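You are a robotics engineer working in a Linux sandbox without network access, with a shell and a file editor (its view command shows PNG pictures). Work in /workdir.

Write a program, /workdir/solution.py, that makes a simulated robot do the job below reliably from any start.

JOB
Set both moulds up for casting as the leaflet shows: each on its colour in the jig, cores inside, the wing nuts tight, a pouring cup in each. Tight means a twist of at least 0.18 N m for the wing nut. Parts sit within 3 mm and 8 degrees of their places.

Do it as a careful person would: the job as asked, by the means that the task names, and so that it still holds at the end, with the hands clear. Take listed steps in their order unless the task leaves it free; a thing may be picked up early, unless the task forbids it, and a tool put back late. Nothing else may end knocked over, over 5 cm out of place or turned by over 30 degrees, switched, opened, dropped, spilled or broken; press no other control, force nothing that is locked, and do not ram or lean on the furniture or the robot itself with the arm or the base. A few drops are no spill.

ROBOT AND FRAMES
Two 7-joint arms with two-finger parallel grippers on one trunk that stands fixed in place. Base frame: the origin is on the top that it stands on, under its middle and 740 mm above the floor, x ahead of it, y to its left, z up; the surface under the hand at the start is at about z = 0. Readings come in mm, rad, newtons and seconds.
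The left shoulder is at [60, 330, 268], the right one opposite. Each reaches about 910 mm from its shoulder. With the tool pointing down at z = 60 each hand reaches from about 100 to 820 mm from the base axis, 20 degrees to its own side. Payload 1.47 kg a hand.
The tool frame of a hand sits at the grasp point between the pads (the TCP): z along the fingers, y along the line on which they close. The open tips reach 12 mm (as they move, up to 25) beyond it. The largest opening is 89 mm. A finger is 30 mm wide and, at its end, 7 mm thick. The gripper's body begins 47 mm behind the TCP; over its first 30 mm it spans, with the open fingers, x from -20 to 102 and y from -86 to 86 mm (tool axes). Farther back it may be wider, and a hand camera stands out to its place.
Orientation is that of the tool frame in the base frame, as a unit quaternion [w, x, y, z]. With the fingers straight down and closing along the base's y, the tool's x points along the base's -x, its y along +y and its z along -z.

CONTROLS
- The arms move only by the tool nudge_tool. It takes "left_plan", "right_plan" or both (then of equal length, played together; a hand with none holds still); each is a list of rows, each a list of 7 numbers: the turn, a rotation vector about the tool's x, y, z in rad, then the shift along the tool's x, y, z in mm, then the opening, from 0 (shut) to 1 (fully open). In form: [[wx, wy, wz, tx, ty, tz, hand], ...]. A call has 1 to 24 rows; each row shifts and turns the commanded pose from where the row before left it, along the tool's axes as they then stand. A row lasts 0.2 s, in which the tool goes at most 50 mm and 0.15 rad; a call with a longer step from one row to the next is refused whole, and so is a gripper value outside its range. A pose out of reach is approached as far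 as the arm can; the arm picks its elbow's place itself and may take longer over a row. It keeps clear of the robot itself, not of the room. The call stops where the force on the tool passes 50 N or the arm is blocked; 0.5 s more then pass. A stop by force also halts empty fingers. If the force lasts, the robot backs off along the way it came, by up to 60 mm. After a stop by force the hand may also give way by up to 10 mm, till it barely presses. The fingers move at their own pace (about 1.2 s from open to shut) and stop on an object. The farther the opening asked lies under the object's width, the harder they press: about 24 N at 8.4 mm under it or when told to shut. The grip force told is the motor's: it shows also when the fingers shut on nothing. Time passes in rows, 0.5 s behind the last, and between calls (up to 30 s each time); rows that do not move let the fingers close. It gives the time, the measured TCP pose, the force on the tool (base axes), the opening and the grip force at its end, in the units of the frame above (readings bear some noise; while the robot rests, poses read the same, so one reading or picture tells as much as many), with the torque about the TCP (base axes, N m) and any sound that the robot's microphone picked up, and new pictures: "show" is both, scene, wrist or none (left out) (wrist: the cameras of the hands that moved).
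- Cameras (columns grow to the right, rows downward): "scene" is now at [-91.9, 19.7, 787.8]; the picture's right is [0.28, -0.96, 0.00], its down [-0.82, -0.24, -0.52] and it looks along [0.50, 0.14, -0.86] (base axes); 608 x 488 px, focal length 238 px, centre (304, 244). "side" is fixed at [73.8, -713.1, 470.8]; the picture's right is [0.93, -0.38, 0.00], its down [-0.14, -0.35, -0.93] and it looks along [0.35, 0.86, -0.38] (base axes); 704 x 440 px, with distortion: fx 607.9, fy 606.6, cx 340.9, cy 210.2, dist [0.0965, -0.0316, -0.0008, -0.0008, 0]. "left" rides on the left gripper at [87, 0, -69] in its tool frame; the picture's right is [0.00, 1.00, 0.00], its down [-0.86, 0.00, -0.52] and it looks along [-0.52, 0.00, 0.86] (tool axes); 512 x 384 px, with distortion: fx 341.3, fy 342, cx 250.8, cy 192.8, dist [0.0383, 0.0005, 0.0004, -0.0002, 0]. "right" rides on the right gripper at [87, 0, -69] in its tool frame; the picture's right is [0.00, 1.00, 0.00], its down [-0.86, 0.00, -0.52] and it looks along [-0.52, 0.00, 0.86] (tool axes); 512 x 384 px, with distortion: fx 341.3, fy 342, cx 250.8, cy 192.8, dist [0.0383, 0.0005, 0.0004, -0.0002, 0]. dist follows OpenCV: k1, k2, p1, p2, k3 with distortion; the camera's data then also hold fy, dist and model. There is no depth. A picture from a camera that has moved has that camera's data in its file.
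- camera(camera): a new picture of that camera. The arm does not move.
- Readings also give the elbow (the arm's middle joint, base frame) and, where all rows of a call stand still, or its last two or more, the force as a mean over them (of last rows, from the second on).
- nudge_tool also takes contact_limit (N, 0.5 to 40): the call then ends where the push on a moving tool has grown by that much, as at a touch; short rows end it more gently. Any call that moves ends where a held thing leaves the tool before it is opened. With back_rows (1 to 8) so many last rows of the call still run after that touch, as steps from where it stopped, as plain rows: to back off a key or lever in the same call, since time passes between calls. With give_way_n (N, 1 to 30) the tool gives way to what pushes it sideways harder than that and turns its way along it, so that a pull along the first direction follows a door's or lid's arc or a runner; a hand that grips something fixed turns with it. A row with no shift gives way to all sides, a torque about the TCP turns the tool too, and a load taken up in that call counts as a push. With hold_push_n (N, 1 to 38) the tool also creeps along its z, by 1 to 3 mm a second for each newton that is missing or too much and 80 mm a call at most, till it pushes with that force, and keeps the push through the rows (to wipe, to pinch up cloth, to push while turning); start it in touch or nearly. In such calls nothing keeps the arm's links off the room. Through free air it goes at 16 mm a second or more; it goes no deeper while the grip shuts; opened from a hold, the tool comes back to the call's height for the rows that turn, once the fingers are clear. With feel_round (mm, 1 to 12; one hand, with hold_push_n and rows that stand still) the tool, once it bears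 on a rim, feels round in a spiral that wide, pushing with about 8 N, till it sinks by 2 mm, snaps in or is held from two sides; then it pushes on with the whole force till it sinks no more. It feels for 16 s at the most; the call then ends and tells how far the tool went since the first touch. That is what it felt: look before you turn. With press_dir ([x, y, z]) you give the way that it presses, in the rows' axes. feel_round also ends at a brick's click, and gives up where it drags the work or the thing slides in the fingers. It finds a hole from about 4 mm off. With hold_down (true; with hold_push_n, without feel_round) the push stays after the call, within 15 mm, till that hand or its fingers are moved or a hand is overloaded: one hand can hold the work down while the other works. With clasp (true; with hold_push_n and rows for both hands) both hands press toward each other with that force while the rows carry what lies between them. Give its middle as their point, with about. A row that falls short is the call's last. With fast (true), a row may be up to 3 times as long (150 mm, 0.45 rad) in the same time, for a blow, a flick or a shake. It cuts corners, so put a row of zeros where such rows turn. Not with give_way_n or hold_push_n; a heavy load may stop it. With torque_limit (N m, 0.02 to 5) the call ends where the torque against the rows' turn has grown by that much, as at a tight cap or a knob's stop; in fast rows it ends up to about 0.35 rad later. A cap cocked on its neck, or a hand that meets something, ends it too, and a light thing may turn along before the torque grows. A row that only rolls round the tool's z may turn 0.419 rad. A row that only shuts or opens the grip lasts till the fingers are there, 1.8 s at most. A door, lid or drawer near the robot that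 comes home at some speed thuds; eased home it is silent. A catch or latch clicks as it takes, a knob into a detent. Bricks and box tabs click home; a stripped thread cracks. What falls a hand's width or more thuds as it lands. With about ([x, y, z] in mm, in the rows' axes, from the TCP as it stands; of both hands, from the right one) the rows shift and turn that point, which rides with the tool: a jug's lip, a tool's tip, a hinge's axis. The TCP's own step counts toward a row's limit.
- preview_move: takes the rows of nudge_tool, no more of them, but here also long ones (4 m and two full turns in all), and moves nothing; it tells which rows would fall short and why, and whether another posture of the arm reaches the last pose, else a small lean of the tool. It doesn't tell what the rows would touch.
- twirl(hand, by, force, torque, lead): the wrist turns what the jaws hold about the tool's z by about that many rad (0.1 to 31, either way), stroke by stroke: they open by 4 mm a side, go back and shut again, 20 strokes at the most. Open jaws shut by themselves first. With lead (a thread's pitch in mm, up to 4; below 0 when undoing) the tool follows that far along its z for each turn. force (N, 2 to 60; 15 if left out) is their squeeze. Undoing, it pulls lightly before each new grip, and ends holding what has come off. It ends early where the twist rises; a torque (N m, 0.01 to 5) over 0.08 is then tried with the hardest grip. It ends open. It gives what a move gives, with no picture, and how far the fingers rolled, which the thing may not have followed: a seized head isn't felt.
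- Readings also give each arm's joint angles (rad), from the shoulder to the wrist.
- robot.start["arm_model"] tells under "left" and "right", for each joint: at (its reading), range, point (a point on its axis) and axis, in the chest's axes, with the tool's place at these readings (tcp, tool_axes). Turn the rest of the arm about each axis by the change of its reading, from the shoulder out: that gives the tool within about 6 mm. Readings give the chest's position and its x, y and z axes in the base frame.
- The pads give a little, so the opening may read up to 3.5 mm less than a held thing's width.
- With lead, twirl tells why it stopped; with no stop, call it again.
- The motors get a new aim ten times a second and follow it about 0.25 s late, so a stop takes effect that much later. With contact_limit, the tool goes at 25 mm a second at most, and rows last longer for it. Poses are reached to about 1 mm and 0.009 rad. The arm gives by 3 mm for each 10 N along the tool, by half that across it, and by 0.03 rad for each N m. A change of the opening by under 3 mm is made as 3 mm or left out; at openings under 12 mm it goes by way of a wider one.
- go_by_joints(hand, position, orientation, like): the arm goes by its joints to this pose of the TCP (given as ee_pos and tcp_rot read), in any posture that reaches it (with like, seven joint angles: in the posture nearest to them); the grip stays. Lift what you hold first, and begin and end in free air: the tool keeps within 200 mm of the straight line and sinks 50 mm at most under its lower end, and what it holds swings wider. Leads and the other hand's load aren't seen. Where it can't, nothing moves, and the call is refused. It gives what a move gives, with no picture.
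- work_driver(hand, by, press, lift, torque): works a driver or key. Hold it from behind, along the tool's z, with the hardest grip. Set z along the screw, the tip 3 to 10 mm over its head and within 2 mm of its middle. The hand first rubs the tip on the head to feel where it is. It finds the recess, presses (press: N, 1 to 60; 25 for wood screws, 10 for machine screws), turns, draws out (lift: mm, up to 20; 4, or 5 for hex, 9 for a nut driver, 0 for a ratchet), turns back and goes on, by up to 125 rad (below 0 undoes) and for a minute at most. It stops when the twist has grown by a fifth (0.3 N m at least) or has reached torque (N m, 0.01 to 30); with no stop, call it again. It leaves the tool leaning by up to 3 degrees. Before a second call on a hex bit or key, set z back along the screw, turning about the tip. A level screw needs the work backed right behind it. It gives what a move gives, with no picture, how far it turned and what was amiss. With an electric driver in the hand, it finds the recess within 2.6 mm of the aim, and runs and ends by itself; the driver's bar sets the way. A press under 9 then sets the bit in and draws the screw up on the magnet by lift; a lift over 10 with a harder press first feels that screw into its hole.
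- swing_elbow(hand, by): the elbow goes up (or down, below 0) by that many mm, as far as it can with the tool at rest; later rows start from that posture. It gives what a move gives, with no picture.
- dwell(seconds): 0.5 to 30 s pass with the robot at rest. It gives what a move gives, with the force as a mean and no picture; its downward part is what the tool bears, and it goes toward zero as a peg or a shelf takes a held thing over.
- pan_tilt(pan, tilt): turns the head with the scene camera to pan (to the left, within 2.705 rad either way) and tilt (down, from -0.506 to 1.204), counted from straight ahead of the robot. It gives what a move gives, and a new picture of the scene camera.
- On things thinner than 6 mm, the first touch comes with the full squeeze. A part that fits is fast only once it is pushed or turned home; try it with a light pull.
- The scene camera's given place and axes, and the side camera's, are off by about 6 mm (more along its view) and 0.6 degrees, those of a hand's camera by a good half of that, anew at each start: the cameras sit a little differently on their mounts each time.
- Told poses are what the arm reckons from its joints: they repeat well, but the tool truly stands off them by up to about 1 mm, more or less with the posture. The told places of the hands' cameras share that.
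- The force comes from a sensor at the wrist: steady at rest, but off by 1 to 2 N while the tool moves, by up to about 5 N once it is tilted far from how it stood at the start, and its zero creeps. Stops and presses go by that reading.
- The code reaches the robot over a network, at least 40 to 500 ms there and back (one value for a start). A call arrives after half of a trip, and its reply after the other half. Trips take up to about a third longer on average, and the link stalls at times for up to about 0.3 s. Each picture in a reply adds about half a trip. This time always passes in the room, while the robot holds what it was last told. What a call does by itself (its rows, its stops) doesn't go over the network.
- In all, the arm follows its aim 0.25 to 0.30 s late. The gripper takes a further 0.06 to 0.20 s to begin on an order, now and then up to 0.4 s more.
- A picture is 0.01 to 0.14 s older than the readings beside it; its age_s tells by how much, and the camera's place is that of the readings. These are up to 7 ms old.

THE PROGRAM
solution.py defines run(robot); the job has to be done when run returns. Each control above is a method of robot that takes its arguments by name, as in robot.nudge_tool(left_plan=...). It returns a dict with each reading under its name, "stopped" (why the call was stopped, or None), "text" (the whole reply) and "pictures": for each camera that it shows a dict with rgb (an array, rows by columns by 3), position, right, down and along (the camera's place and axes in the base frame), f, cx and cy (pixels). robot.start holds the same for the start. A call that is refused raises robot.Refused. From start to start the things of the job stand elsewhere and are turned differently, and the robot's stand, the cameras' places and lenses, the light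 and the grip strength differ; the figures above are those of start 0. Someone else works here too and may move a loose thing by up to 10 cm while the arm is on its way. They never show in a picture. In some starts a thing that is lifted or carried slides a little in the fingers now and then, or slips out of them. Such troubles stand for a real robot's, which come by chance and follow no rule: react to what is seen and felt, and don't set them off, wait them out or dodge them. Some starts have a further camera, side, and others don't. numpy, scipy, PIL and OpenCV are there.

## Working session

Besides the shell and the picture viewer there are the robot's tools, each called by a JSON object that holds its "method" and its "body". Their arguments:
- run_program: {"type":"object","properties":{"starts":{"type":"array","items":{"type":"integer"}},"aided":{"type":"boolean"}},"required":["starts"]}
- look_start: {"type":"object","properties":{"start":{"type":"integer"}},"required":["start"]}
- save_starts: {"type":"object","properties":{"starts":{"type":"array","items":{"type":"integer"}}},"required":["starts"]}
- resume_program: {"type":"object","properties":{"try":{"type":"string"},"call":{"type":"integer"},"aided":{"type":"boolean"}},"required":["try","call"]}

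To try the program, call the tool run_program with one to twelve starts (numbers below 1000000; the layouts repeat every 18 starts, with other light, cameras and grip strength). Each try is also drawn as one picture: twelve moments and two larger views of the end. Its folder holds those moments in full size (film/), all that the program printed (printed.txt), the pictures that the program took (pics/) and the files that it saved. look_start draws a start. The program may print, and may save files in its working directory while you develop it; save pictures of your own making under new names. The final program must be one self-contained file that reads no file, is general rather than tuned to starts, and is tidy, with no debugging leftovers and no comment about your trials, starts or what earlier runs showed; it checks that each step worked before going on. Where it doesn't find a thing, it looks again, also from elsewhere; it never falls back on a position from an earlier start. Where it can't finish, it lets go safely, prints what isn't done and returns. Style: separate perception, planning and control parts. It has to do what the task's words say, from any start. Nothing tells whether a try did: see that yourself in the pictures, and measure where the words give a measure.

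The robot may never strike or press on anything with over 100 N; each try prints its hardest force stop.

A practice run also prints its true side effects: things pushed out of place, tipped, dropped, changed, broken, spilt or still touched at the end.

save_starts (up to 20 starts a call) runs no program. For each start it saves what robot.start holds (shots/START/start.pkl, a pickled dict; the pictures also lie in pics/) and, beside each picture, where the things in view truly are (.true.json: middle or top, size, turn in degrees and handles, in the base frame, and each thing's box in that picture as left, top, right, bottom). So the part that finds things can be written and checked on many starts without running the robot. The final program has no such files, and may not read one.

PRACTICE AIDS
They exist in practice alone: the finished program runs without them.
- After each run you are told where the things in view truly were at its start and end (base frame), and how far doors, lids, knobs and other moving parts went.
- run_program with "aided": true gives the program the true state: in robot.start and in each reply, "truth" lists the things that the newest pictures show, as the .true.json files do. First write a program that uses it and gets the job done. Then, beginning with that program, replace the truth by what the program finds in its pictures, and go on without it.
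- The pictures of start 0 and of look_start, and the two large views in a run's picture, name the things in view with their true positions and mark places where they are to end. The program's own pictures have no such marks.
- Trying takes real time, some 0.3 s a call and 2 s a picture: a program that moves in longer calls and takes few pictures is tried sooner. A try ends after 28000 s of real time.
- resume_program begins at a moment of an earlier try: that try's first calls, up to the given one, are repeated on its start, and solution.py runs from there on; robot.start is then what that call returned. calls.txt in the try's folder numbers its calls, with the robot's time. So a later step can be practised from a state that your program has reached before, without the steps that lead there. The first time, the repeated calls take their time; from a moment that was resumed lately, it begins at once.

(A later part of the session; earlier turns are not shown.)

```bash
cd /workdir; cat src/30_vision* src/35_scene*
```

```text
# ----------------------------------------------------------------------------
# Perception: cameras and the fitting of shapes to the edges in their pictures
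# ----------------------------------------------------------------------------

UNSUPPORTED_EDGE_COST = 0.25
SURE_SCORE = 50.0
SEARCH_BORDER = 80


class Camera:
    """What has been learnt about one camera: how it sits on its mount, and its colour cast."""

    def __init__(self):
        self.mount_error = frame()
        self.grey = None


class View:
    """One picture. A hand's view knows the tool's pose and the fingers that stand in its way."""

    def __init__(self, picture, camera, gap=None):
        self.rgb, self.camera = picture["rgb"], camera
        left, _, right = np.linalg.svd(np.array([picture[axis] for axis in ("right", "down", "along")]).T)
        self.told = frame(picture["position"], left @ right)
        self.focal = np.array([picture["f"], picture.get("fy", picture["f"])])
        self.middle = np.array([picture["cx"], picture["cy"]])
        self.distortion = np.array(picture.get("dist", np.zeros(5)), float)
        self.size = np.array(self.rgb.shape[1::-1])
        self.tool = self.told @ inverse(CAMERA_MOUNT)
        self.fingers = [] if gap is None else [Thing(finger_shape(round(gap)), self.tool)]

    @property
    def pose(self):
        return self.told @ self.camera.mount_error

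    @property
    def eye(self):
        return self.pose[:3, 3]

    def project(self, points):
        pose = self.pose
        local = (np.asarray(points, float) - pose[:3, 3]) @ pose[:3, :3]
        depth = np.maximum(local[..., 2], 1.0)
        x, y = np.clip(local[..., 0] / depth, -3, 3), np.clip(local[..., 1] / depth, -3, 3)
        k1, k2, p1, p2, k3 = self.distortion
        square = np.minimum(x * x + y * y, 1.5)
        gain = 1 + square * (k1 + square * (k2 + square * k3))
        bent = (x * gain + 2 * p1 * x * y + p2 * (square + 2 * x * x),
                y * gain + 2 * p2 * x * y + p1 * (square + 2 * y * y))
        return np.stack(bent, axis=-1) * self.focal + self.middle

    def rays(self, pixels):
        plain = (np.asarray(pixels, float).reshape(-1, 1, 2) - self.middle) / self.focal
        straight = cv2.undistortPoints(plain, np.eye(3), self.distortion).reshape(-1, 2)
        return np.c_[straight, np.ones(len(straight))] @ self.pose[:3, :3].T

    def on_level(self, pixels, z):
        """Where the rays through these pixels meet the level plane at height z."""
        rays = self.rays(pixels)
        return self.eye + rays * (z - self.eye[2]) / np.minimum(rays[:, 2:], -1e-3)

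    def scale(self, point):
        """Pixels per mm at a point."""
        return self.focal[0] / max(1.0, (point - self.eye) @ self.pose[:3, 2])

    def inside(self, pixels, border=3):
        return ((pixels >= border) & (pixels < self.size - 1 - border)).all(axis=-1)

    def silhouette(self, things, grow=0):
        mask = np.zeros(self.rgb.shape[:2], np.uint8)
        for thing in things:
            for solid in thing.shape.solids:
                pixels = self.project(apply(thing.pose, solid.corners)).round().astype(np.int32)
                cv2.fillConvexPoly(mask, cv2.convexHull(pixels), 1)
        return cv2.dilate(mask, disc(grow)) > 0

    def lookup(self, mask, pixels):
        columns, rows = np.moveaxis(np.clip(pixels.round().astype(int), 0, self.size - 1), -1, 0)
        return mask[rows, columns]

    def clear(self, pixels):
        return self.inside(pixels) & ~self.lookup(self.finger_mask, pixels)

    def read(self, mask, points):
        """For each point: 1 where it lies on the mask, 0 where off it, and NaN where it can't be seen."""
        pixels = self.project(points)
        return np.where(self.clear(pixels), self.lookup(mask, pixels), np.nan)

    def shows(self, thing):
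        """The share of a thing's corners that lie in the picture and clear of the fingers."""
        return self.clear(self.project(thing.corners)).mean()

    @cached_property
    def finger_mask(self):
        return self.silhouette(self.fingers, grow=4)

    @cached_property
    def smooth(self):
        return cv2.GaussianBlur(self.rgb.astype(np.float32), (0, 0), 0.7)

    @cached_property
    def colours(self):
        """A mask for each colour of the set, told apart after taking out the camera's cast."""
        red, green, blue = np.moveaxis(np.log(self.smooth * self.camera.grey.mean() / self.camera.grey + 4), 2, 0)
        warm, cool = red - green, blue - green
        grey = (np.abs(warm) < 0.09) & (np.abs(cool + 0.03) < 0.12)
        return {"green": (warm < -0.18) & (cool < -0.08), "pink": (warm + cool > 0.28) & (warm > 0.2),
                "brass": cool < -0.42, "wood": (warm > 0.07) & (cool < -0.28), "grey": grey,
                "paper": grey & (green > np.log(self.camera.grey.mean()) + 0.35), "blue": cool - warm > 0.25}

    @cached_property
    def light(self):
        """The picture in linear light, where blur does not move an edge."""
        return cv2.GaussianBlur((self.rgb.astype(np.float32) / 255) ** 2.2, (0, 0), 0.7)

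    @cached_property
    def edge_field(self):
        """Per pixel, the clearer of the edges in brightness and in hue; see edge_vectors."""
        logs = np.log(cv2.GaussianBlur(self.smooth, (0, 0), 0.6) + 15)
        plain, hue = edge_vectors(self.smooth, 3), edge_vectors(logs - logs.mean(axis=2, keepdims=True), 0.018)
        return np.where(norm(plain, axis=2, keepdims=True) > norm(hue, axis=2, keepdims=True), plain, hue)

    @cached_property
    def wide_edge_field(self):
        return cv2.copyMakeBorder(cv2.GaussianBlur(self.edge_field, (0, 0), 1.2), *[SEARCH_BORDER] * 4, 0)


def edge_vectors(image, noise):
    """Per pixel, the strength of the edge there (0 to 1) as a vector at twice its normal's angle."""
    dx, dy = (cv2.Scharr(image, -1, *order, scale=1 / 32) for order in ((1, 0), (0, 1)))
    doubled = np.dstack([(dx * dx - dy * dy).sum(axis=2), (2 * dx * dy).sum(axis=2)])
    energy = norm(doubled, axis=2) + 1e-9
    slope = np.sqrt(energy)
    strength = (slope / (cv2.dilate(slope, disc(2)) + noise)) ** 2
    return doubled * (strength / energy)[..., None]


def disc(radius):
    return cv2.getStructuringElement(cv2.MORPH_ELLIPSE, (2 * radius + 1, 2 * radius + 1))


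def sample(image, pixels):
    """The image's channels at pixel positions that need not be whole."""
    where = [pixels[..., 1], pixels[..., 0]]
    return np.stack([map_coordinates(image[..., channel], where, order=1, mode="nearest")
                     for channel in range(image.shape[2])], axis=-1)


def may_hide(blocker, thing, eye):
    """A quick test by bounding spheres."""
    sight, offset = thing.centre - eye, blocker.centre - eye
    share = np.clip(offset @ sight / (sight @ sight), 0, 1)
    return norm(offset - share * sight) < blocker.shape.radius + thing.shape.radius


class Outline:
    """The edges of a thing that a view shows, as points of the shape with their pixels and normals."""

    def __init__(self, view, thing, blockers=(), edges=None):
        eye = apply(inverse(thing.pose), view.eye)
        edges = thing.shape.edges if edges is None else edges
        sight = eye - edges.points
        front_a, front_b = (np.einsum("ij,ij->i", face, sight) > 0 for face in (edges.face_a, edges.face_b))
        edges = edges[np.where(edges.sharp, front_a | front_b, front_a ^ front_b)]
        if len(thing.shape.solids) > 1:
            edges = edges[~np.any([solid.hides(edges.points, eye) for solid in thing.shape.solids], axis=0)]
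        at_hand = norm(thing.centre - view.tool[:3, 3]) < thing.shape.radius + 60
        for other in [other for other in blockers if may_hide(other, thing, view.eye)] + view.fingers * int(at_hand):
            edges = edges[~other.hides(apply(thing.pose, edges.points), view.eye, 0.4)]
        pixels = view.project(apply(thing.pose, edges.points))
        along = view.project(apply(thing.pose, edges.points + 0.1 * edges.tangents)) - pixels
        stretch = norm(along, axis=1) + 1e-9
        kept = view.inside(pixels) if at_hand else view.clear(pixels)
        self.view, self.points, self.pixels = view, edges.points[kept], pixels[kept]
        self.normals = (along[:, ::-1] * (1, -1) / stretch[:, None])[kept]
        self.lengths = (edges.lengths * stretch * 10)[kept]
        lit = np.maximum(edges.face_a @ thing.pose[2, :3], edges.face_b @ thing.pose[2, :3]) > 0.8
        self.expected = self.lengths @ np.where(lit, 1, 0.5)[kept]

    @property
    def doubled(self):
        x, y = self.normals.T
        return np.c_[x * x - y * y, 2 * x * y] * self.lengths[:, None]

    def support(self):
        """How many pixels of the outline the picture bears out, and how many it should; unlit edges count less."""
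        return float((sample(self.view.edge_field, self.pixels) * self.doubled).sum()), self.expected

    def rough_score(self):
        """A score that forgives an error of a pixel or two."""
        support = (sample(self.view.wide_edge_field, self.pixels + SEARCH_BORDER) * self.doubled).sum()
        return support - 0.5 * UNSUPPORTED_EDGE_COST * self.expected

    def best_shift(self, reach):
        """The shift in pixels that lays the outline best on the picture's edges, and how well."""
        pixels = self.pixels.round().astype(int)
        low, high = pixels.min(axis=0), pixels.max(axis=0) + 1
        pattern = np.zeros((*(high - low)[::-1], 2), np.float32)
        np.add.at(pattern, tuple((pixels - low).T[::-1]), self.doubled)
        (left, top), (right, bottom) = low - reach + SEARCH_BORDER, high + reach + SEARCH_BORDER
        scores = cv2.matchTemplate(self.view.wide_edge_field[top:bottom, left:right], pattern, cv2.TM_CCORR)
        _, best, _, offset = cv2.minMaxLoc(scores)
        return np.array(offset) - reach, best - 0.5 * UNSUPPORTED_EDGE_COST * self.expected

    def nearby_edges(self, reach):
        """For each point, the pixel of the picture's edge within reach along its normal, and a weight."""
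        steps = np.arange(-reach - 1.5, reach + 1.6, 0.5)
        line = self.pixels[:, None] + steps[:, None] * self.normals[:, None]
        seen, light = (sample(image, line) for image in (self.view.smooth, self.view.light))
        slope, light_slope = (norm(profile[:, 2:] - profile[:, :-2], axis=2) for profile in (seen, light))
        steps, each = steps[1:-1], np.arange(len(line))
        is_peak = (slope[:, 1:-1] >= slope[:, :-2]) & (slope[:, 1:-1] >= slope[:, 2:])
        appeal = is_peak * np.sqrt(slope[:, 1:-1]) * np.exp(-0.5 * (steps[1:-1] / reach) ** 2)
        peak = np.clip(appeal.argmax(axis=1) + 1, 2, len(steps) - 3)
        strength = slope[each, peak] * (appeal.max(axis=1) > 0)
        peak = peak - 1 + np.array([light_slope[each, peak + step] for step in (-1, 0, 1)]).argmax(axis=0)
        before, here, after = (light_slope[each, peak + step] for step in (-1, 0, 1))
        fraction = np.clip(0.5 * (before - after) / np.minimum(before - 2 * here + after, -1e-9), -1, 1)
        found = self.pixels + (steps[peak] + 0.5 * fraction)[:, None] * self.normals
        return found, self.lengths / 3 * strength ** 2 / (strength ** 2 + 12 ** 2)


def judge(views, thing, blockers=()):
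    """Scores a thing: the edge length that the views bear out, less a cost for all of its length."""
    support, length = np.sum([Outline(view, thing, blockers).support() for view in views], axis=0)
    return replace(thing, score=support - UNSUPPORTED_EDGE_COST * length), support / max(length, 1.0)


def refine(views, thing, slack, blockers=(), axes=np.eye(3), reaches=(3, 2, 1.5, 1.5)):
    """Fits a thing's pose to the views' edges. slack: how far it may be off, along and about the axes."""
    stiffness = np.diag(1 / np.square(slack))
    moved = np.zeros(6)
    for reach in reaches:
        slopes, misses, weights = [], [], []
        for view in views:
            outline = Outline(view, thing, blockers)
            if len(outline.points):
                found, weight = outline.nearby_edges(reach)
                points = apply(thing.pose, outline.points)
                pull = np.stack([((view.project(points + 0.1 * axis) - outline.pixels) * outline.normals).sum(axis=1)
                                 for axis in np.eye(3)], axis=1) * 10
                slopes.append(np.c_[pull @ axes, np.cross(points - thing.centre, pull) @ axes])
                misses.append(((found - outline.pixels) * outline.normals).sum(axis=1))
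                weights.append(weight)
        if not slopes:
            break
        slope, miss, weight = np.vstack(slopes), np.concatenate(misses), np.concatenate(weights)
        step = np.zeros(6)
        for spread in reach * np.array([1, 0.5, 0.3, 0.25]):
            trust = weight / (1 + ((miss - slope @ step) / spread) ** 2) / 0.4 ** 2
            step = np.linalg.solve(slope.T @ (slope * trust[:, None]) + stiffness,
                                   slope.T @ (trust * miss) - stiffness @ moved)
        moved += step
        motion = shift(*thing.centre + axes @ step[:3]) @ turn(*axes @ step[3:]) @ shift(*-thing.centre)
        thing = replace(thing, pose=motion @ thing.pose)
    return judge(views, thing, blockers)[0]


def slide(view, thing, reach, blockers=()):
    """Slides a thing on its level by up to reach pixels to where it suits the view best."""
    outline = Outline(view, thing, blockers)
    if len(outline.points) < 8:
        return replace(thing, score=-np.inf)
    offset, score = outline.best_shift(int(min(reach, SEARCH_BORDER)))
    centre = view.on_level(view.project(thing.centre) + offset, thing.centre[2])[0]
    return Thing(thing.shape, shift(*centre - thing.centre) @ thing.pose, score)


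def calibrate(views, jig):
    """Finds a hand camera's mount error and the jig's place on the board together, from views of the patches.
    Gives the jig, and by how many pixels its edges are missed."""
    camera, patches = views[0].camera, Edges(np.vstack(PATCHES))
    slack = np.array([30, 30, 0.2, 3.5, 3.5, 5, 0.006, 0.006, 0.006])
    known = np.r_[np.zeros(3), camera.mount_error[:3, 3], turn_of(camera.mount_error)]

    def take(values):
        camera.mount_error = shift(*values[3:6]) @ turn(*values[6:])
        return Thing(JIG, shift(*values[:2]) @ jig.pose @ turn(z=values[2]))

    def misses(values):
        pose = take(values).pose
        return np.concatenate([((outline.view.project(apply(pose, outline.points)) - found) * outline.normals).sum(1)
                               for outline, found, _ in seen])

    for reach in (20, 12, 8, 5, 3, 2, 2):
        outlines = [Outline(view, take(known), edges=patches) for view in views]
        seen = [(outline, *outline.nearby_edges(reach)) for outline in outlines if len(outline.points)]
        weight = np.minimum(np.concatenate([weight for _, _, weight in seen]), 1)
        for spread in (reach / 2, reach / 4):
            trust = np.sqrt(weight / (1 + (misses(known) / spread) ** 2))
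            known = least_squares(lambda values: np.r_[trust * misses(values), 1.5 * values / slack],
                                  known, x_scale=slack, max_nfev=3).x
    return take(known), float(np.median(np.abs(misses(known))))

def blobs(mask, least_area):
    count, labels, stats, centres = cv2.connectedComponentsWithStats(mask.astype(np.uint8))
    return [(labels == index, centres[index]) for index in range(1, count)
            if stats[index, cv2.CC_STAT_AREA] >= least_area]


def redness(colours):
    return np.log((colours[..., 0] + 8) / (colours[..., 1] + 8))


def find_jig(view):
    """Looks for the jig round each green blob; its other patch has to be pink."""
    green = (redness(view.smooth) < -0.08) & (view.smooth[..., 1] > 1.08 * view.smooth[..., 2] + 5)
    found = []
    for blob, pixel in blobs(green, 30):
        centre = view.on_level(pixel, JIG_HEIGHT)[0]
        scale = view.scale(centre)
        if 0.3 < blob.sum() / scale ** 2 / (74 * 40) < 1.6:
            poses = [frame(centre) @ turn(z=yaw * DEG) @ shift(y=-MOULD_OFFSET) for yaw in range(0, 360, 5)]
            found += [slide(view, Thing(JIG, pose), 2 + 6 * scale) for pose in poses]
    for jig in sorted(found, key=lambda thing: -thing.score)[:12]:
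        jig = refine([view], jig, (10, 10, 4, 1e-4, 1e-4, 0.1), reaches=(6, 3, 2, 1.5))
        spots = [(0, MOULD_OFFSET, 0), (0, -MOULD_OFFSET, 0), (0, 0, 0), (35, 80, 0), (-35, -80, 0)]
        colours = sample(view.smooth, view.project(apply(jig.pose, spots)))
        red, bright = redness(colours), colours.sum(axis=1)
        if (red[1:] > red[0] + 0.25).all() and bright[1] > 1.2 * bright[2:].max() and judge([view], jig)[1] > 0.3:
            return Thing(JIG, at(jig.pose, view.on_level(view.project(jig.pose[:3, 3]), JIG_HEIGHT)[0]))
    return None
```

```bash
cd /workdir; cat src/36_parts* src/38_bench*
```

```text
def board_grey(views, jig):
    """The colour that the black board has in one camera's views."""
    spots = apply(jig.pose, [(x, y, -PLATE_THICKNESS) for x in range(-120, 180, 12) for y in range(-380, 390, 12)])
    seen = [sample(view.smooth, pixels[view.clear(pixels)]) for view in views for pixels in [view.project(spots)]]
    return np.median(np.vstack(seen), axis=0)


def find_leaflet(views, jig):
    """Places the leaflet so that there is paper just inside its lower and side edges, and none outside."""
    def border(inset):
        across = LEAFLET_WIDTH / 2 - inset
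        flat = [(inset, y) for y in np.linspace(-across, across, 20)]
        flat += [(up, side * across) for up in range(20, 140, 20) for side in (1, -1)]
        return np.array([(up * np.sin(LEAFLET_SLOPE), y, up * np.cos(LEAFLET_SLOPE)) if up > 0 else (up, y, 0)
                         for up, y in flat])

    def paper(poses, points):
        spots = np.array([apply(pose, points) for pose in poses])
        return np.nansum([view.read(view.colours["paper"], spots) - 0.5 for view in views], axis=(0, 2))

    best = at(jig.pose, (*apply(jig.pose, (260, 0, 0))[:2], LEAFLET_LIFT))
    for step, counts in ((14, (6, 14, 2)), (5, (3, 4, 3)), (1.5, (3, 4, 3))):
        poses = [best @ shift(step * x, step * y) @ turn(z=step * yaw / 210)
                 for x, y, yaw in itertools.product(*(range(-count, count + 1) for count in counts))]
        best = poses[np.argmax(paper(poses, border(step + 1)) - paper(poses, border(-step - 1)))]
    return refine(views, Thing(LEAFLET, best), (2, 2, 0.01, 1e-4, 1e-4, 0.005))


def find_cloth(views):
    """The space that looks blue from all sides, as one obstacle per heap."""
    cell = 12
    grid = np.moveaxis(np.mgrid[0:800:cell, -1000:1000:cell, cell:160:cell], 0, -1)
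    votes = np.array([view.read(view.colours["blue"], grid) for view in views])
    filled = np.cumprod((np.nansum(votes, axis=0) >= 2) & ~(votes == 0).any(axis=0), axis=2) > 0
    heaps = [grid[filled & blob[..., None]] for blob, _ in blobs(filled[..., 0], 25)]
    return [Thing(Shape([Solid(np.vstack([heap, heap * (1, 1, 0)]), 20)])) for heap in heaps]


def resting(part, rest, yaw, spot):
    """A part in one of its rests, with its centre over a spot of the surface that bears it."""
    pose = turn(z=yaw) @ rest @ shift(*-part.centre)
    return Thing(part, shift(*spot) @ raised(pose, -apply(pose, part.corners)[:, 2].min()))


def ground_under(position, supports):
    """The spot under a position on the highest of the supports there."""
    heights = np.arange(80.0, -1, -1)
    line = np.c_[np.tile(position[:2], (len(heights), 1)), heights - 0.5]
    solid = np.any([support.distance(line) < 0 for support in supports], axis=0)
    return np.r_[position[:2], heights[solid.argmax()] if solid.any() else 0]


def ground_seen(view, pixel, supports):
    """The spot of the supports that bears a part seen at this pixel."""
    ray = view.on_level(pixel, np.arange(100.0, 8, -2)[:, None])
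    borne = np.any([support.distance(ray - (0, 0, 11)) < 0 for support in supports], axis=0)
    return ground_under(ray[borne.argmax()], supports)


def alike(part, things):
    """Those of the things that have a colour like the part's, or many colours."""
    colours = (None, "brass", "wood") if part.colour in ("brass", "wood") else (None, part.colour)
    return [thing for thing in things if thing.shape.colour in colours]


def seeds(view, part, known, board):
    """Pixels in the middle of the patches that have a part's colour and that no known thing accounts for."""
    scale = view.focal[0] / view.eye[2]
    mask = view.colours[part.colour] & ~view.finger_mask & ~view.silhouette(alike(part, known), grow=2)
    if part.colour in ("grey", "wood"):
        round_about = cv2.medianBlur(view.rgb, 2 * int(min(2 * part.radius, 60) * scale) + 1).sum(axis=2)
        brighter = view.smooth.sum(axis=2) > (1.35 if part.colour == "grey" else 1.1) * round_about + 10
        bright_ground = [thing for thing in known if thing.shape.colour in ("pink", "green", "wood")]
        bare_board = view.silhouette([board], grow=2) & ~view.silhouette(bright_ground)
        mask &= brighter | (~bare_board if part.colour == "grey" else False)
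    least_area = (0.1 * part.radius ** 2 if part.radius > 30 else 14) * scale ** 2
    joined = cv2.morphologyEx(mask.astype(np.uint8), cv2.MORPH_CLOSE, disc(int(4 * scale)))
    pixels = []
    for blob, centre in blobs(joined, least_area):
        points = np.argwhere(blob)[:, ::-1]
        pixels.append(centre)
        for _ in range(4):
            points = points[norm(points - pixels[-1], axis=1) > 1.1 * part.radius * scale]
            if len(points) > 2 * least_area:
                far = points[norm(points - pixels[-1], axis=1).argmax()]
                pixels.append(points[norm(points - far, axis=1) < 1.2 * part.radius * scale].mean(axis=0))
    return pixels


def colour_share(views, thing, blockers=()):
    """How much of a part's silhouette has the part's colour."""
    top, matching, seen = thing.corners[thing.corners[:, 2] > thing.centre[2]], 0, 0
    for view in views:
        in_front = [other for other in blockers if may_hide(other, thing, view.eye) and other.hides(top, view.eye).any()]
        mask = view.silhouette([thing]) & ~view.finger_mask & ~view.silhouette(in_front)
        matching, seen = matching + view.colours[thing.shape.colour][mask].sum(), seen + mask.sum()
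    return matching / max(1, seen)


def slid_guesses(view, pixel, spot, part, rest):
    """The part in one rest at every yaw, each slid to where it suits the view round a pixel; the best first."""
    span = 2 * np.pi if abs(rest[2, 2]) < 0.99 else 0.01 if part.is_round else np.pi
    guesses = [resting(part, rest, yaw, spot) for yaw in np.arange(0, span, 5 / part.radius)]
    offset = view.on_level(pixel, guesses[0].centre[2])[0] - guesses[0].centre
    reach = 2 + (0.4 * part.radius + 2) * view.scale(spot)
    return ranked(slide(view, guess.moved(shift(*offset)), reach) for guess in guesses)


def ranked(things):
    return sorted(things, key=lambda thing: -thing.score)


def best_views(views, thing):
    return sorted(views, key=lambda view: -view.shows(thing) * view.scale(thing.centre))[:5]


def identify(views, view, pixel, spot, part, blockers):
    """The poses of a part at rest near a spot that fit the views best, from a seed pixel in one of them."""
    found = ranked(guess for rest in part.rests for guess in slid_guesses(view, pixel, spot, part, rest)[:2])
    found = [guess for guess in found[:4] if guess.score > 0]
    return [fit_loose(best_views(views, found[0]), guess, blockers) for guess in found]


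def identify_tumbled(views, view, pixel, spot, part, blockers):
    """Like identify, for a part that may lie or lean in any way and at any height."""
    def at_best_height(guess):
        centres = view.on_level(view.project(guess.centre), guess.centre[2] + np.arange(-24.0, 25, 4)[:, None])
        moved = [guess.moved(shift(*centre - guess.centre)) for centre in centres]
        return ranked(replace(each, score=sum(Outline(other, each).rough_score() for other in near)) for each in moved)[0]

    found = ranked(guess for tilt in part.tilts for guess in slid_guesses(view, pixel, spot, part, tilt)[:2])[:24]
    near = best_views(views, found[0])
    found = ranked(at_best_height(guess) for guess in found if guess.score > 0)[:8]
    found = [refine(near, guess, (8, 8, 8, 0.2, 0.2, 0.2), blockers, reaches=(8, 6, 4, 3)) for guess in found]
    return [fit_loose(near, guess, blockers) for guess in found]


def fit_loose(views, guess, blockers, reaches=(3, 2, 1.5)):
    """Fits a part that rests somewhere. Its score is 0 unless both edges and colour bear it out."""
    tilt = 0.1 if guess.shape.radius > 30 else 0.02
    thing = refine(views, guess, (8, 8, 1 if tilt > 0.05 else 0.2, tilt, tilt, 0.2), blockers, reaches=reaches)
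    sound = colour_share(views, thing, blockers) > 0.25
    return thing if sound else replace(thing, score=0)


def overlap(first, second):
    cores = [thing.centre + 0.6 * (thing.corners - thing.centre) for thing in (first, second)]
    return min(first.distance(cores[1]).min(), second.distance(cores[0]).min()) < -1


def find_parts(views, parts, known, board, supports):
    """Finds parts of the given kinds on and round the board, in one camera's views."""
    found = []
    for _, kinds in itertools.groupby(parts, key=lambda part: (part.colour, part.radius > 30)):
        kinds, tried, guesses = list(kinds), [], []
        starts = [(view, pixel) for view in views for pixel in seeds(view, kinds[0], known + found, board)]
        for view, pixel in sorted(starts, key=lambda start: norm(start[1] - start[0].middle)):
            spot = ground_seen(view, pixel, supports)
            is_new = sum(norm(spot - other) < 0.6 * kinds[0].radius + 5 for other in tried) < 2
            if is_new and board.distance(spot[None])[0] < 170:
                tried.append(spot)
                guesses += [guess for part in kinds for guess in identify(views, view, pixel, spot, part, known + found)]
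        found += distinct(guesses, [*alike(kinds[0], known), *found])
    return found


def distinct(things, taken=()):
    """The best things that overlap neither each other nor those already taken."""
    kept = []
    for thing in sorted(things, key=lambda thing: -thing.score):
        if not any(overlap(thing, other) for other in [*taken, *kept]):
            kept.append(thing)
    return kept


def set_down(thing, supports):
    """A fitted part, levelled if it nearly is and put to rest on what bears it; the eye judges both poorly."""
    up = thing.pose[2, :3]
    rest_ups = [(rest @ spin)[2, :3] for rest in thing.shape.rests for spin in thing.shape.spins]
    nearest = max(rest_ups, key=lambda other: other @ up)
    if nearest @ up > np.cos(5 * DEG):
        thing = thing.moved(shift(*thing.centre) @ turn(*thing.pose[:3, :3] @ np.cross(nearest, up))
                            @ shift(*-thing.centre))
    for _ in range(3):
        thing = thing.moved(shift(z=-min(support.distance(thing.skin).min() for support in supports)))
    return thing


def level_spin(thing):
    """The same round part with its frame spun so that its y is level."""
    up = thing.pose[2, :3]
    if not thing.shape.is_round or abs(up[2]) > 0.99:
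        return thing
    return replace(thing, pose=thing.pose @ turn(z=np.arctan2(up[1], up[0])))


def flipped(thing):
    middle = thing.shape.centre
    return replace(thing, pose=thing.pose @ shift(*middle) @ turn(y=np.pi) @ shift(*-middle))


def lead_over_flipped(view, thing, blockers):
    """How much better a view bears a part out than the part turned end over end, by the edges that differ."""
    first, second = (Outline(view, guess, blockers) for guess in (thing, flipped(thing)))
    scale, scores = view.scale(thing.centre), []
    for own, other in ((first, second), (second, first)):
        differs = norm(own.pixels[:, None] - other.pixels, axis=2).min(axis=1, initial=np.inf) > 0.9 * scale
        support = (sample(view.edge_field, own.pixels) * own.doubled).sum(axis=1)
        scores.append((support - UNSUPPORTED_EDGE_COST * own.lengths)[differs].sum())
    return (scores[0] - scores[1]) / scale


def fit_resting(views, thing, supports, blockers):
    """Fits a part that is known roughly; a core may be the other way up."""
    rested = set_down(thing, supports)
    guesses = [rested, slide(views[-1], rested, 5 * views[-1].scale(thing.centre), blockers)]
    best = max((fit_loose(views, guess, blockers, (5, 3, 2, 1.5)) for guess in guesses), key=lambda fit: fit.score)
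    if thing.shape in CORE.values() and sum(lead_over_flipped(view, best, blockers) for view in views) < -2:
        best = flipped(best)
    best = level_spin(set_down(best, supports))
    return refine(views, best, (1, 1, 0.05, 1e-3, 1e-3, 0.05), blockers, reaches=(3, 2, 1.5))


def fit_on_stud(views, nut):
    """Fits a wing nut that may have been turned some way down from the top of its stud."""
    guesses = [replace(nut, pose=nut.pose @ shift(z=-depth) @ turn(z=yaw * DEG))
               for depth in range(0, 9, 2) for yaw in range(0, 180, 10)]
    best = max(guesses, key=lambda guess: sum(Outline(view, guess).rough_score() for view in views))
    return refine(views, best, (1, 1, 2, 1e-3, 1e-3, 0.1), reaches=(4, 3, 2, 1.5))


class Bench:
    """What is known of the work place. The anchor is where the jig stood at first, as the working arm has it.
    Bystanders are kept in the anchor's frame, placed parts in the jig's, and all else in the base frame."""

    def __init__(self, anchor, bases):
        self.anchor, self.jig_drift = anchor, frame()
        self.feet = [Thing(ROBOT_FOOT, shift(*base)) for base in (*bases, (0, 0))]
        self.bystanders, self.loose, self.doubted, self.placed, self.last_seen = [], [], [], {}, {}
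        self.assembly = JIG

    @property
    def jig_pose(self):
        return self.anchor @ self.jig_drift

    @property
    def board(self):
        return Thing(BOARD, self.anchor)

    @property
    def furniture(self):
        return [*self.feet, *(thing.moved(self.anchor) for thing in self.bystanders)]

    @property
    def set_up(self):
        return [thing.moved(self.jig_pose) for thing in (*map(Thing, JIG_PIECES), *self.placed.values())]

    @property
    def supports(self):
        return [Thing(TABLE, self.anchor), self.board, *self.set_up]

    def obstacles(self, but=None):
        return [*self.supports, *self.furniture, *(thing for thing in self.loose if thing is not but)]

    def blockers(self, but=None):
        return [*self.set_up, *self.furniture, *(thing for thing in self.loose if thing is not but)]

    def record(self, seat, thing):
        """Notes what sits in a seat; None empties it."""
        self.placed = {key: value for key, value in {**self.placed, seat: thing}.items() if value}
        self.assembly = merged([Thing(JIG), *self.placed.values()])

    def of_kind(self, part):
        return [thing for thing in self.loose if thing.shape is part]

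    def unplaced(self, part):
        return STOCK[part] - [seat.part for seat in self.placed].count(part)

    def forget(self, thing):
        self.loose = [other for other in self.loose if other is not thing]

    def doubt(self, thing):
        """Drops a part that isn't as it seemed. It is to be looked for, and counts for less if seen there again."""
        self.forget(thing)
        self.doubted.append(thing)
        self.last_seen[thing.shape] = thing.centre

    def doubts_on(self, thing):
        return sum(old.shape is thing.shape and overlap(old, thing) for old in self.doubted)

    def count_likely(self, part):
        return sum(self.doubts_on(thing) < 2 for thing in self.of_kind(part))

    def search(self, views, parts):
        """Takes in what one camera's views show of these kinds of part, as far as the stock allows."""
        others = [thing for thing in self.loose if thing.shape not in parts]
        found = find_parts(views, parts, [*self.set_up, *self.furniture, *others], self.board, self.supports)
        found = [replace(thing, score=thing.score * 0.4 ** self.doubts_on(thing)) for thing in found]
        found = distinct([*(thing for thing in self.loose if thing.shape in parts), *found])
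        LOG('  found', [(t.shape.name[:9], *t.centre.round().astype(int).tolist(), round(lean_of(t.pose) / DEG), round(t.score)) for t in found])
        for part in parts:
            best = [thing for thing in found if thing.shape is part][:self.unplaced(part)]
            others += [level_spin(set_down(thing, self.supports)) for thing in best]
        self.loose = others

    def stud_of(self, thing):
        """For a wing nut that sits on a stud, the same nut in line with the stud and on its top."""
        x, y, z = apply(inverse(self.jig_pose), thing.pose[:3, 3])
        if thing.shape is NUT and z > STUD_HEIGHT - 12 and np.hypot(x, abs(y) - STUD_OFFSET) < 4:
            return Thing(NUT, self.jig_pose @ shift(0, np.sign(y) * STUD_OFFSET, STUD_HEIGHT))
        return None

    def confirm(self, views, thing):
        """Fits a loose part anew in close views. None, and it is doubted, if it isn't there."""
        blockers, on_stud = self.blockers(but=thing), self.stud_of(thing)
        best = fit_on_stud(views, on_stud) if on_stud else fit_resting(views, thing, self.supports, blockers)
        LOG('  confirm', thing.shape.name, best.centre, 'moved', best.centre - thing.centre, 'lean', round(lean_of(best.pose) / DEG), 'ratio', round(judge(views[-1:], best, blockers)[1], 2), 'col', round(colour_share(views[-1:], best, blockers), 2), round(best.score))
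        if not is_there(views[-1], best, blockers):
            return self.doubt(thing)
        self.forget(thing)
        self.loose.append(best)
        return best

    def sight_jig(self, view, blockers, search=False):
        """Takes the jig's pose from a view, and with it the arm's error in this posture.
        Tells whether the view shows the jig; with search, it may have been moved far."""
        jig = Thing(self.assembly, self.jig_pose)
        if search:
            guesses = [slide(view, replace(jig, pose=jig.pose @ turn(z=yaw * DEG)), SEARCH_BORDER)
                       for yaw in range(-60, 61, 3)]
            jig = refine([view], max(guesses, key=lambda guess: guess.score), (5, 5, 0.1, 1e-4, 1e-4, 0.05))
        jig = refine([view], jig, (0.7, 0.7, 0.4, 1e-4, 1e-4, 0.005), blockers, reaches=(4, 3, 2, 1.5))
        support = judge([view], jig, blockers)[1]
        LOG('  jig', (inverse(self.anchor) @ jig.pose)[:3, 3], round(support, 2))
        if support > 0.4:
            self.jig_drift = inverse(self.anchor) @ jig.pose
        return support > 0.4

    def seated(self, view, seat):
        """The seat's part, in the jig's frame, if the view shows it within 2 mm and 4 degrees of its place."""
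        expected = Thing(seat.part, self.jig_pose @ seat.pose)
        others = [thing for thing in self.set_up if norm(thing.centre - expected.centre) > 4]
        guesses = (expected, slide(view, expected, 8 * view.scale(expected.centre), others))
        fits = [refine([view], guess, (1, 1, 0.7, 0.02, 0.02, 0.05), others) for guess in guesses]
        seen = fits[1] if fits[1].score > 1.1 * fits[0].score else fits[0]
        error = inverse(expected.pose) @ seen.pose
        LOG('  seated', error[:3, 3], turn_of(error) / DEG, round(judge([view], seen, others)[1], 2), round(colour_share([view], seen, others), 2))
        if is_there(view, seen, others) and norm(seen.centre - expected.centre) < 2 and lean_of(error) < 4 * DEG:
            return Thing(seat.part, seat.pose @ shift(*0.5 * error[:2, 3]))
        return None


def is_there(view, thing, blockers):
    least_support = 0.24 if thing.shape is NUT else 0.38
    return judge([view], thing, blockers)[1] > least_support and colour_share([view], thing, blockers) > 0.2


def fit_held(view, tool, held, gap):
    """Where a held part sits in the tool's frame. Between the pads it can only slide, and turn about y."""
    squash = np.diag([1, min(1, (gap + 0.15) / held.shape.grips[0].width) if held.shape.is_soft else 1, 1, 1])
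    axes, thing = tool[:3, :3], held.moved(tool @ squash)
    sway = 0.004 if thing.shape.radius > 30 else 0.02
    kept = refine([view], thing, (1, 0.3, 0.4, sway, 0.03, sway), axes=axes, reaches=(4, 3, 2, 1.5))
    guesses = [thing.moved(tool @ shift(x, 0, z) @ turn(y=pitch * DEG) @ inverse(tool))
               for x in range(-9, 10, 3) for z in range(-3, 13, 3) for pitch in range(-18, 19, 6)]
    guesses = sorted(guesses, key=lambda guess: -Outline(view, guess).rough_score())[:5]
    slid = [refine([view], guess, (3, 0.3, 3, sway, 0.1, sway), axes=axes, reaches=(5, 3, 2, 1.5)) for guess in guesses]
    best = max([replace(kept, score=1.15 * kept.score + 5), *slid], key=lambda fit: fit.score)
    fitted = replace(best, pose=inverse(tool) @ best.pose @ inverse(squash @ held.pose) @ held.pose)
    LOG('  held', fitted.pose[:3, 3] - held.pose[:3, 3], turn_of(fitted.pose @ inverse(held.pose)) / DEG, 'ratio', round(judge([view], best)[1], 2), round(kept.score), [round(f.score) for f in slid])
    return fitted
```

```bash
cd /workdir; cat src/40_planning* src/50_control*
```

```text
# ----------------------------------------------------------------------------
# Planning
# ----------------------------------------------------------------------------

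@dataclass(frozen=True, eq=False)
class Seat:
    """Where a part goes, in the jig's frame. It is lowered to `drop` above there, or at most `play` short
    of that, and meets its guides `entry` before."""
    part: Part
    pose: np.ndarray
    entry: float
    play: float
    drop: float = 0.0

    @property
    def release(self):
        return raised(self.pose, self.drop)


def leaflet_steps():
    """The seats that each step of the leaflet fills, in its order."""
    moulds = [(colour, side * MOULD_OFFSET) for colour, side in SIDE_OF.items()]
    parting = PATCH_THICKNESS + HALF_HEIGHT
    top = parting + HALF_HEIGHT
    bar_top = top + BAR_THICKNESS
    return [
        [Seat(LOWER[colour], shift(0, y, PATCH_THICKNESS), 4, 1.0) for colour, y in moulds],
        [Seat(CORE[colour], shift(x, y, parting - CAVITY_DEPTH), CAVITY_DEPTH - 1, 2, 1)
         for colour, y in moulds for _, x in CAVITIES[colour]],
        [Seat(UPPER[colour], shift(0, y, parting), 19 - CAVITY_DEPTH, 1.6) for colour, y in moulds],
        [Seat(BAR, shift(z=top) @ turn(z=90 * DEG), STUD_HEIGHT - top, 2)],
        [Seat(NUT, shift(0, side * STUD_OFFSET, bar_top), 1, 1.5, STUD_HEIGHT - bar_top - 0.5) for side in (1, -1)],
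        [Seat(CUP, shift(0, y, bar_top - CUP_SINKS), CUP_SINKS, 2.5) for _, y in moulds],
    ]


def azimuth_of(base, pose):
    return np.arctan2(pose[1, 3] - base[1], pose[0, 3] - base[0])


def heading_of(base, tool):
    """The tool's turn about the vertical, from 0 to 2 pi. At both ends, where the wrist runs
    out of travel, its camera is on the side of the arm's base."""
    return (yaw_of(tool @ TOOL_DOWN) - azimuth_of(base, tool)) % (2 * np.pi)


def tool_pose(base, position, heading, pitch=0.0):
    """The tool pointing down at a heading; a positive pitch raises its camera's side."""
    yaw = heading + azimuth_of(base, frame(position))
    return frame(position) @ turn(z=yaw) @ turn(y=pitch) @ TOOL_DOWN


def aimed_at(base, target, distance, heading, pitch=0.0):
    """The tool pose whose camera looks at a point from a distance."""
    return tool_pose(base, target, heading, pitch) @ CAMERA_MOUNT @ shift(z=-distance) @ inverse(CAMERA_MOUNT)


def subdivide(poses, step):
    """The poses after the first, with more put in between so that each is a row from the last."""
    dense = []
    for start, end in zip(poses, poses[1:]):
        distance, angle = apart(start, end)
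        count = max(1, int(np.ceil(max(distance / step, angle / ROW_TURN))))
        dense += [blend(start, end, (index + 1) / count) for index in range(count)]
    return dense


def sweep(base, start, heading, goal):
    """Poses from start to goal that keep off the arm's base and turn within the wrist's travel."""
    ends = (start, goal)
    headings = (heading, heading_of(base, goal))
    leans = [turn(z=-yaw_of(pose @ TOOL_DOWN)) @ at(pose @ TOOL_DOWN, 0) for pose in ends]
    least_radius = min(250, *(flat_distance(pose[:3, 3], base) for pose in ends))
    count = 1 + int(max(apart(start, goal)[0] / 35, abs(headings[1] - headings[0]) / 0.25))
    poses = []
    for share in np.linspace(0, 1, count + 1):
        position = start[:3, 3] + share * (goal[:3, 3] - start[:3, 3])
        position[:2] = base + (position[:2] - base) * max(1, least_radius / flat_distance(position, base))
        yaw = headings[0] + share * (headings[1] - headings[0]) + azimuth_of(base, frame(position))
        poses.append(frame(position) @ turn(z=yaw) @ blend(*leans, share) @ TOOL_DOWN)
    return poses



def hand_at(tool, gap, held=None):
    """The things that move with the tool."""
    return [Thing(finger_shape(round(gap)), tool), Thing(HAND_BODY, tool), *([held.moved(tool)] if held else [])]


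def route(hand, goal, obstacles):
    """The way to above a tool pose: none if that is near, else up, and across as low as is safe."""
    distance, angle = apart(at(hand.aim, (*hand.aim[:2, 3], 0)), at(goal, (*goal[:2, 3], 0)))
    if distance < 6 and angle < 8 * DEG:
        return []
    across = sweep(hand.base, hand.aim, hand.heading(), goal)
    lowest = [min(thing.bounds[0][2] for thing in hand_at(pose, hand.gap, hand.held)) for pose in across]
    for floor in (62, 78, 94, 118, 170, 230, 290):
        poses = [raised(pose, max(0, floor - low)) for pose, low in zip(across, lowest)]
        if all(clearance(hand_at(pose, hand.gap, hand.held), obstacles, 11) > 10 for pose in poses):
            break
    return subdivide([hand.aim, *poses], ROW_SHIFT)


@dataclass(frozen=True, eq=False)
class Grasp:
    """The tool's pose in a part's frame, with the width between the pads and how little it is liked."""
    tool: np.ndarray
    width: float
    pitch: float
    cost: float


@lru_cache(maxsize=None)
def grasps_of(part):
    """All sound grasps of a part, the best first: upright, central, and with much of a face under the pads."""
    grasps = []
    pitches = (0, 10, 20, 30, 40, 50, 60, 68, 75, *((83, *range(90, 141, 10)) if len(part.rests) > 1 else ()))
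    pitches = [sign * pitch * DEG for pitch in pitches for sign in (1, -1)][1:]
    for rank, grip in enumerate(part.grips):
        tip, middle = tip_depth(grip.width), grip.contacts.mean(axis=0)
        for pitch, across, depth in itertools.product(pitches, (0, 4, -4, 8, -8, 12, -12), np.arange(-4, 10, 1.5)):
            tool = shift(*middle) @ turn(y=pitch) @ TOOL_DOWN @ shift(across, 0, depth - tip)
            x, _, z = apply(inverse(tool), grip.contacts).T
            covered = (np.abs(x) < 14) & (z < tip - 0.5) & (np.abs(x) - 11 + z - tip < -1)
            height = 0.5 * covered.sum() / min(7, len(set(grip.contacts[:, 0])))
            if height >= 4:
                cost = rank + abs(pitch) / (10 * DEG) + abs(across) / 8 + 0.45 * max(0, 9 - height)
                grasps.append(Grasp(turn(z=grip.yaw) @ tool, grip.width, pitch, cost))
    return sorted(grasps, key=lambda grasp: grasp.cost)


def awkwardness(hand, tool):
    """How far a tool pose is from what the arm likes; infinite where it is no use trying."""
    heading = abs(heading_of(hand.base, tool) - np.pi)
    radius = flat_distance(tool[:3, 3] - 250 * tool[:3, 2], hand.base)
    if abs(tool[2, 1]) > 0.3 or tool[2, 2] > -np.cos(60 * DEG) or heading > 145 * DEG or not 110 < radius < 740:
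        return np.inf
    across = max(0, -hand.outward * tool[1, 3])
    return (0.5 * heading ** 2 / 2 + max(0, 220 - radius) / 50 + max(0, radius - 480) / 100 + across / 200
            + 10 * abs(tool[2, 1]) + 2 * (1 + tool[2, 2]) + 8 * max(0, tool[2, 2] + np.cos(45 * DEG)))


@dataclass(frozen=True, eq=False)
class Stance:
    """The hand at a part: its tool pose, how wide it may open there, and how little that is liked."""
    tool: np.ndarray
    opening: float
    cost: float


def best_stance(hand, tools, width, plays, obstacles, limit):
    """The best of some tool poses that leaves the hand room to come down and open, if it costs less than limit."""
    best = None
    for cost, tool in sorted(tools, key=lambda entry: entry[0]):
        if cost >= limit:
            break
        if hand.reaches(tool, ask=False) is False or clearance(hand_at(tool, width), obstacles, 2) < 1.2:
            continue
        for rank, play in enumerate(plays):
            opening = min(width + 2 * play, FULL_GAP)
            room = min(clearance(hand_at(raised(tool, height), opening), obstacles, 5) for height in (0, 12, 35))
            total = cost + 0.4 * rank + 0.35 * (5 - room)
            if room > 1.5 and total < limit:
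                best, limit = Stance(tool, opening, total), total
            if room > 4.5:
                break
    return best


@dataclass(frozen=True, eq=False)
class Transfer:
    """A way to take a part up and to put it down elsewhere: in a seat, or else on a free spot."""
    thing: Thing
    grasp: Grasp
    pick: Stance
    place: Stance
    cost: float
    seat: Seat = None


def plan_transfer(hand, thing, goals, obstacles, ask, suits=lambda grasp: True):
    """The best transfer of a part to one of the goals, (cost, pose) pairs, or None.
    With ask, the robot is asked whether the arm gets there."""
    part, best = thing.shape, None
    for grasp in filter(suits, grasps_of(part)):
        limit = (best.cost if best else 40) - grasp.cost
        if limit <= 0:
            break
        picks = [thing.pose @ spin @ grasp.tool for spin in part.spins]
        picks = [(awkwardness(hand, tool) + 0.3 * hand.turn_to(tool), tool) for tool in picks]
        if min(cost for cost, _ in picks) > limit:
            continue
        places = [(cost + awkwardness(hand, pose @ grasp.tool), pose @ grasp.tool) for cost, pose in goals]
        least = min(cost for cost, _ in places)
        while True:
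            pick = best_stance(hand, picks, grasp.width, (9, 6, 3.5), obstacles, limit - least)
            place = pick and best_stance(hand, places, grasp.width, (4.5, 3), obstacles, limit - pick.cost)
            if not (place and ask) or (hand.reaches(pick.tool) and hand.reaches(place.tool)):
                break
        if place:
            best = Transfer(thing, grasp, pick, place, grasp.cost + pick.cost + place.cost)
    return best


def plan_seating(bench, seat, hand, thing, ask):
    """A transfer straight to a seat. A nut has to be held by its hub, in line with the wrist."""
    def suits(grasp):
        return seat.part is not NUT or (grasp.pitch == 0 and grasp.width < 20 and abs(grasp.tool[0, 3]) < 1)

    spins = [turn(z=yaw * DEG) for yaw in range(0, 360, 30)] if seat.part is NUT else seat.part.spins
    goals = [(0, bench.jig_pose @ seat.release @ spin) for spin in spins]
    transfer = plan_transfer(hand, thing, goals, bench.obstacles(but=thing), ask, suits)
    return transfer and replace(transfer, seat=seat)


def free_spots(bench, hand, thing, count=3):
    """Roomy spots on the board within easy reach, apart from each other and from where the part is."""
    grid = apply(bench.anchor, [(x, y, 4 - PLATE_THICKNESS) for x in range(-95, 150, 20) for y in range(-360, 361, 20)])
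    room = np.min([other.distance(grid) for other in bench.blockers(but=thing)], axis=0) - thing.shape.radius
    stretch = np.abs(norm(grid[:, :2] - hand.base, axis=1) - 380)
    appeal = np.minimum(room, 70) - 0.15 * stretch - 0.05 * norm(grid - thing.centre, axis=1)
    appeal[(room < 10) | (norm(grid - thing.centre, axis=1) < 30)] = -np.inf
    spots = []
    while len(spots) < count and np.isfinite(appeal.max()):
        spots.append(grid[appeal.argmax()] - (0, 0, 4))
        appeal[norm(grid - spots[-1], axis=1) < 90] = -np.inf
    return spots


def plan_standing(bench, hand, thing, ask):
    """A transfer that stands a part on a free spot. One that lay may be left leaning, to fall onto its foot."""
    part, lies = thing.shape, lean_of(thing.pose) > 30 * DEG
    leans = np.unique(np.linspace(0, part.safe_lean * lies, 3))
    axis = turn_of(part.rests[-1]) / max(norm(turn_of(part.rests[-1])), 1e-9)
    goals = [(0.5 * rank + lean / (12 * DEG), resting(part, turn(*lean * axis), yaw * DEG, spot).pose @ turn(z=spin))
             for rank, spot in enumerate(free_spots(bench, hand, thing))
             for lean in leans for yaw in range(0, 360, 30) for spin in (0, np.pi)]
    return plan_transfer(hand, thing, goals, bench.obstacles(but=thing), ask) if goals else None


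def plan_laying(bench, hand, thing, ask):
    """A transfer that lays a part on a free spot with its top away from the arm, which is how it can be stood up."""
    part, goals = thing.shape, []
    for (rank, spot), rest in itertools.product(enumerate(free_spots(bench, hand, thing)), part.rests[1:2]):
        yaw = azimuth_of(hand.base, frame(spot)) - np.arctan2(rest[1, 2], rest[0, 2])
        goals += [(0.5 * rank, resting(part, rest, yaw, spot).pose @ turn(z=spin)) for spin in (0, np.pi)]
    return plan_transfer(hand, thing, goals, bench.obstacles(but=thing), ask) if goals else None


def holding_at(pose, held, like):
    """The tool pose nearest to `like` that brings the held part to a pose, or to one that looks the same."""
    spin = yaw_of(inverse(pose) @ like @ held.pose)
    if not (held.shape.is_round or (held.shape is NUT and lean_of(pose) < DEG)):
        spin = np.pi * round(spin / np.pi)
    return pose @ turn(z=spin) @ inverse(held.pose)


def turned_about(pose, point, angle, rise=0.0):
    """A pose turned about the vertical through a point."""
    return shift(*point) @ shift(z=rise) @ turn(z=angle) @ shift(*-point) @ pose

# ----------------------------------------------------------------------------
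# Control
# ----------------------------------------------------------------------------

MAX_ROWS = 24
ROW_SHIFT, ROW_TURN, ROW_ROLL = 40.0, 0.14, 0.4


class Hand:
    """One arm with its gripper and camera. It keeps track of the commanded pose, its aim."""

    def __init__(self, robot, side):
        self.robot, self.side, self.camera = robot, side, Camera()
        self.outward = 1 if side == "left" else -1
        self.base = np.array(robot.start["arm_model"][side]["point"][0][:2])
        self.reading_offset, self.verdicts = np.zeros(3), {}
        self.held = self.anchor = None
        self.read(robot.start)
        self.aim, self.opening = self.pose, self.gap

    def read(self, reply):
        w, x, y, z = reply[self.side + "_tcp_rot"]
        position = reply[self.side + "_ee_pos"] + self.reading_offset
        self.pose = frame(position, Rotation.from_quat([x, y, z, w]).as_matrix())
        self.gap = reply[self.side + "_finger_gap"]
        self.force = np.array(reply[self.side + "_ft_force"])
        self.torque = np.array(reply[self.side + "_wrist_torque"])
        self.joints = np.array(reply[self.side + "_joint angles"])
        self.stopped = reply["stopped"]
        return reply

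    def rows(self, poses):
        """The rows that lead through the poses; each makes up for the rounding of those before it."""
        rows, reached = [], self.aim
        for pose in poses:
            step = inverse(reached) @ pose
            rotation, offset = turn_of(step).round(3), step[:3, 3].round(1)
            rows.append([*rotation.tolist(), *offset.tolist(), float(np.clip(self.opening / FULL_GAP, 0, 1))])
            reached = reached @ shift(*offset) @ turn(*rotation)
        return rows

    def send(self, poses, **options):
        reply = self.read(self.robot.nudge_tool(**{self.side + "_plan": self.rows(poses)}, **options))
        distance, angle = apart(poses[-1], self.pose)
        self.arrived = not self.stopped and distance < 5 and angle < 3 * DEG
        self.aim = poses[-1] if self.arrived else self.pose
        return reply

    def follow(self, poses, **options):
        """Goes to the first pose and through the others, which are a row apart; tells whether it got to the end."""
        poses = subdivide([self.aim, *poses[:1]], ROW_SHIFT) + poses[1:]
        for first in range(0, len(poses), MAX_ROWS):
            self.send(poses[first:first + MAX_ROWS], **options)
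            if not self.arrived:
                return False
        return True

    def move(self, goal, step=ROW_SHIFT, **options):
        return self.follow(subdivide([self.aim, goal], step), **options)

    def settle(self, **options):
        """Lets the arm come to rest, and corrects the notion of its aim by where it stands."""
        reply = self.send([self.aim], **options)
        self.aim = blend(self.aim, self.pose, 0.5)
        return reply

    def look(self):
        view = View(self.settle(show="wrist")["pictures"][self.side], self.camera, self.gap)
        offset = 0.7 * (view.tool[:3, 3] - self.pose[:3, 3])
        self.reading_offset = self.reading_offset + offset
        self.pose, self.aim = shift(*offset) @ self.pose, shift(*offset) @ self.aim
        return view

    def set_gap(self, gap):
        self.opening = gap
        self.send([self.aim])

    def press(self, poses=None, **options):
        """Pushes down through the poses, or on the spot. The push leaves the true aim lower than the tool."""
        self.send(poses or [self.aim] * 2, press_dir=list(map(float, -self.aim[2, :3])), **options)
        self.aim = self.pose

    def has_lost_hold(self):
        return self.gap < self.held_gap - 3

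    @staticmethod
    def key_of(tool):
        return (*(tool[:3, 3] / 30).round(), *(tool[:3, [0, 2]].ravel() * 7).round())

    def rule_out(self, tool):
        self.verdicts[self.key_of(tool)] = False

    def reaches(self, tool, ask=True):
        """Whether the arm gets to a pose from above. Without ask, None if that hasn't been asked yet."""
        key = self.key_of(tool)
        if ask and key not in self.verdicts:
            poses = [*sweep(self.base, self.aim, self.heading(), raised(tool, 80)), tool]
            chosen = np.unique(np.linspace(0, len(poses) - 2, MAX_ROWS - 1).round().astype(int))
            rows = self.rows([*(poses[index] for index in chosen), tool])
            reply = self.robot.preview_move(**{self.side + "_plan": rows})
            self.verdicts[key] = "fall short" not in reply["text"]
            if not self.verdicts[key]: LOG('  no reach', self.side, tool[:3, 3], round(heading_of(self.base, tool) / DEG), tool[:3, 2], len(rows), reply['text'].split('(', 1)[-1][:60])
        return self.verdicts.get(key)

    def turn_to(self, tool):
        return apart(self.aim, tool)[1]

    def heading(self):
        """The tool's turn about the vertical, as joint 7 has it; see heading_of."""
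        seen = heading_of(self.base, self.aim)
        by_joint = np.pi + self.outward * self.joints[6]
        return seen + 2 * np.pi * round((by_joint - seen) / (2 * np.pi))

    def go_upright(self, goal):
        """Goes to a pose in free air by the joints, ending with the elbow straight up."""
        azimuth = azimuth_of(self.base, goal)
        like = [-self.outward * azimuth, -0.5, 0, 2.3, 0, 1.2, self.outward * (heading_of(self.base, goal) - np.pi)]
        x, y, z, w = map(float, Rotation.from_matrix(goal[:3, :3]).as_quat())
        try:
            self.read(self.robot.go_by_joints(hand=self.side, orientation=[w, x, y, z], like=list(map(float, like)),
                                              position=list(map(float, goal[:3, 3] - self.reading_offset))))
        except self.robot.Refused:
            return False
        arrived = apart(goal, self.pose)[0] < 5
        self.aim = goal if arrived else self.pose
        return arrived
```

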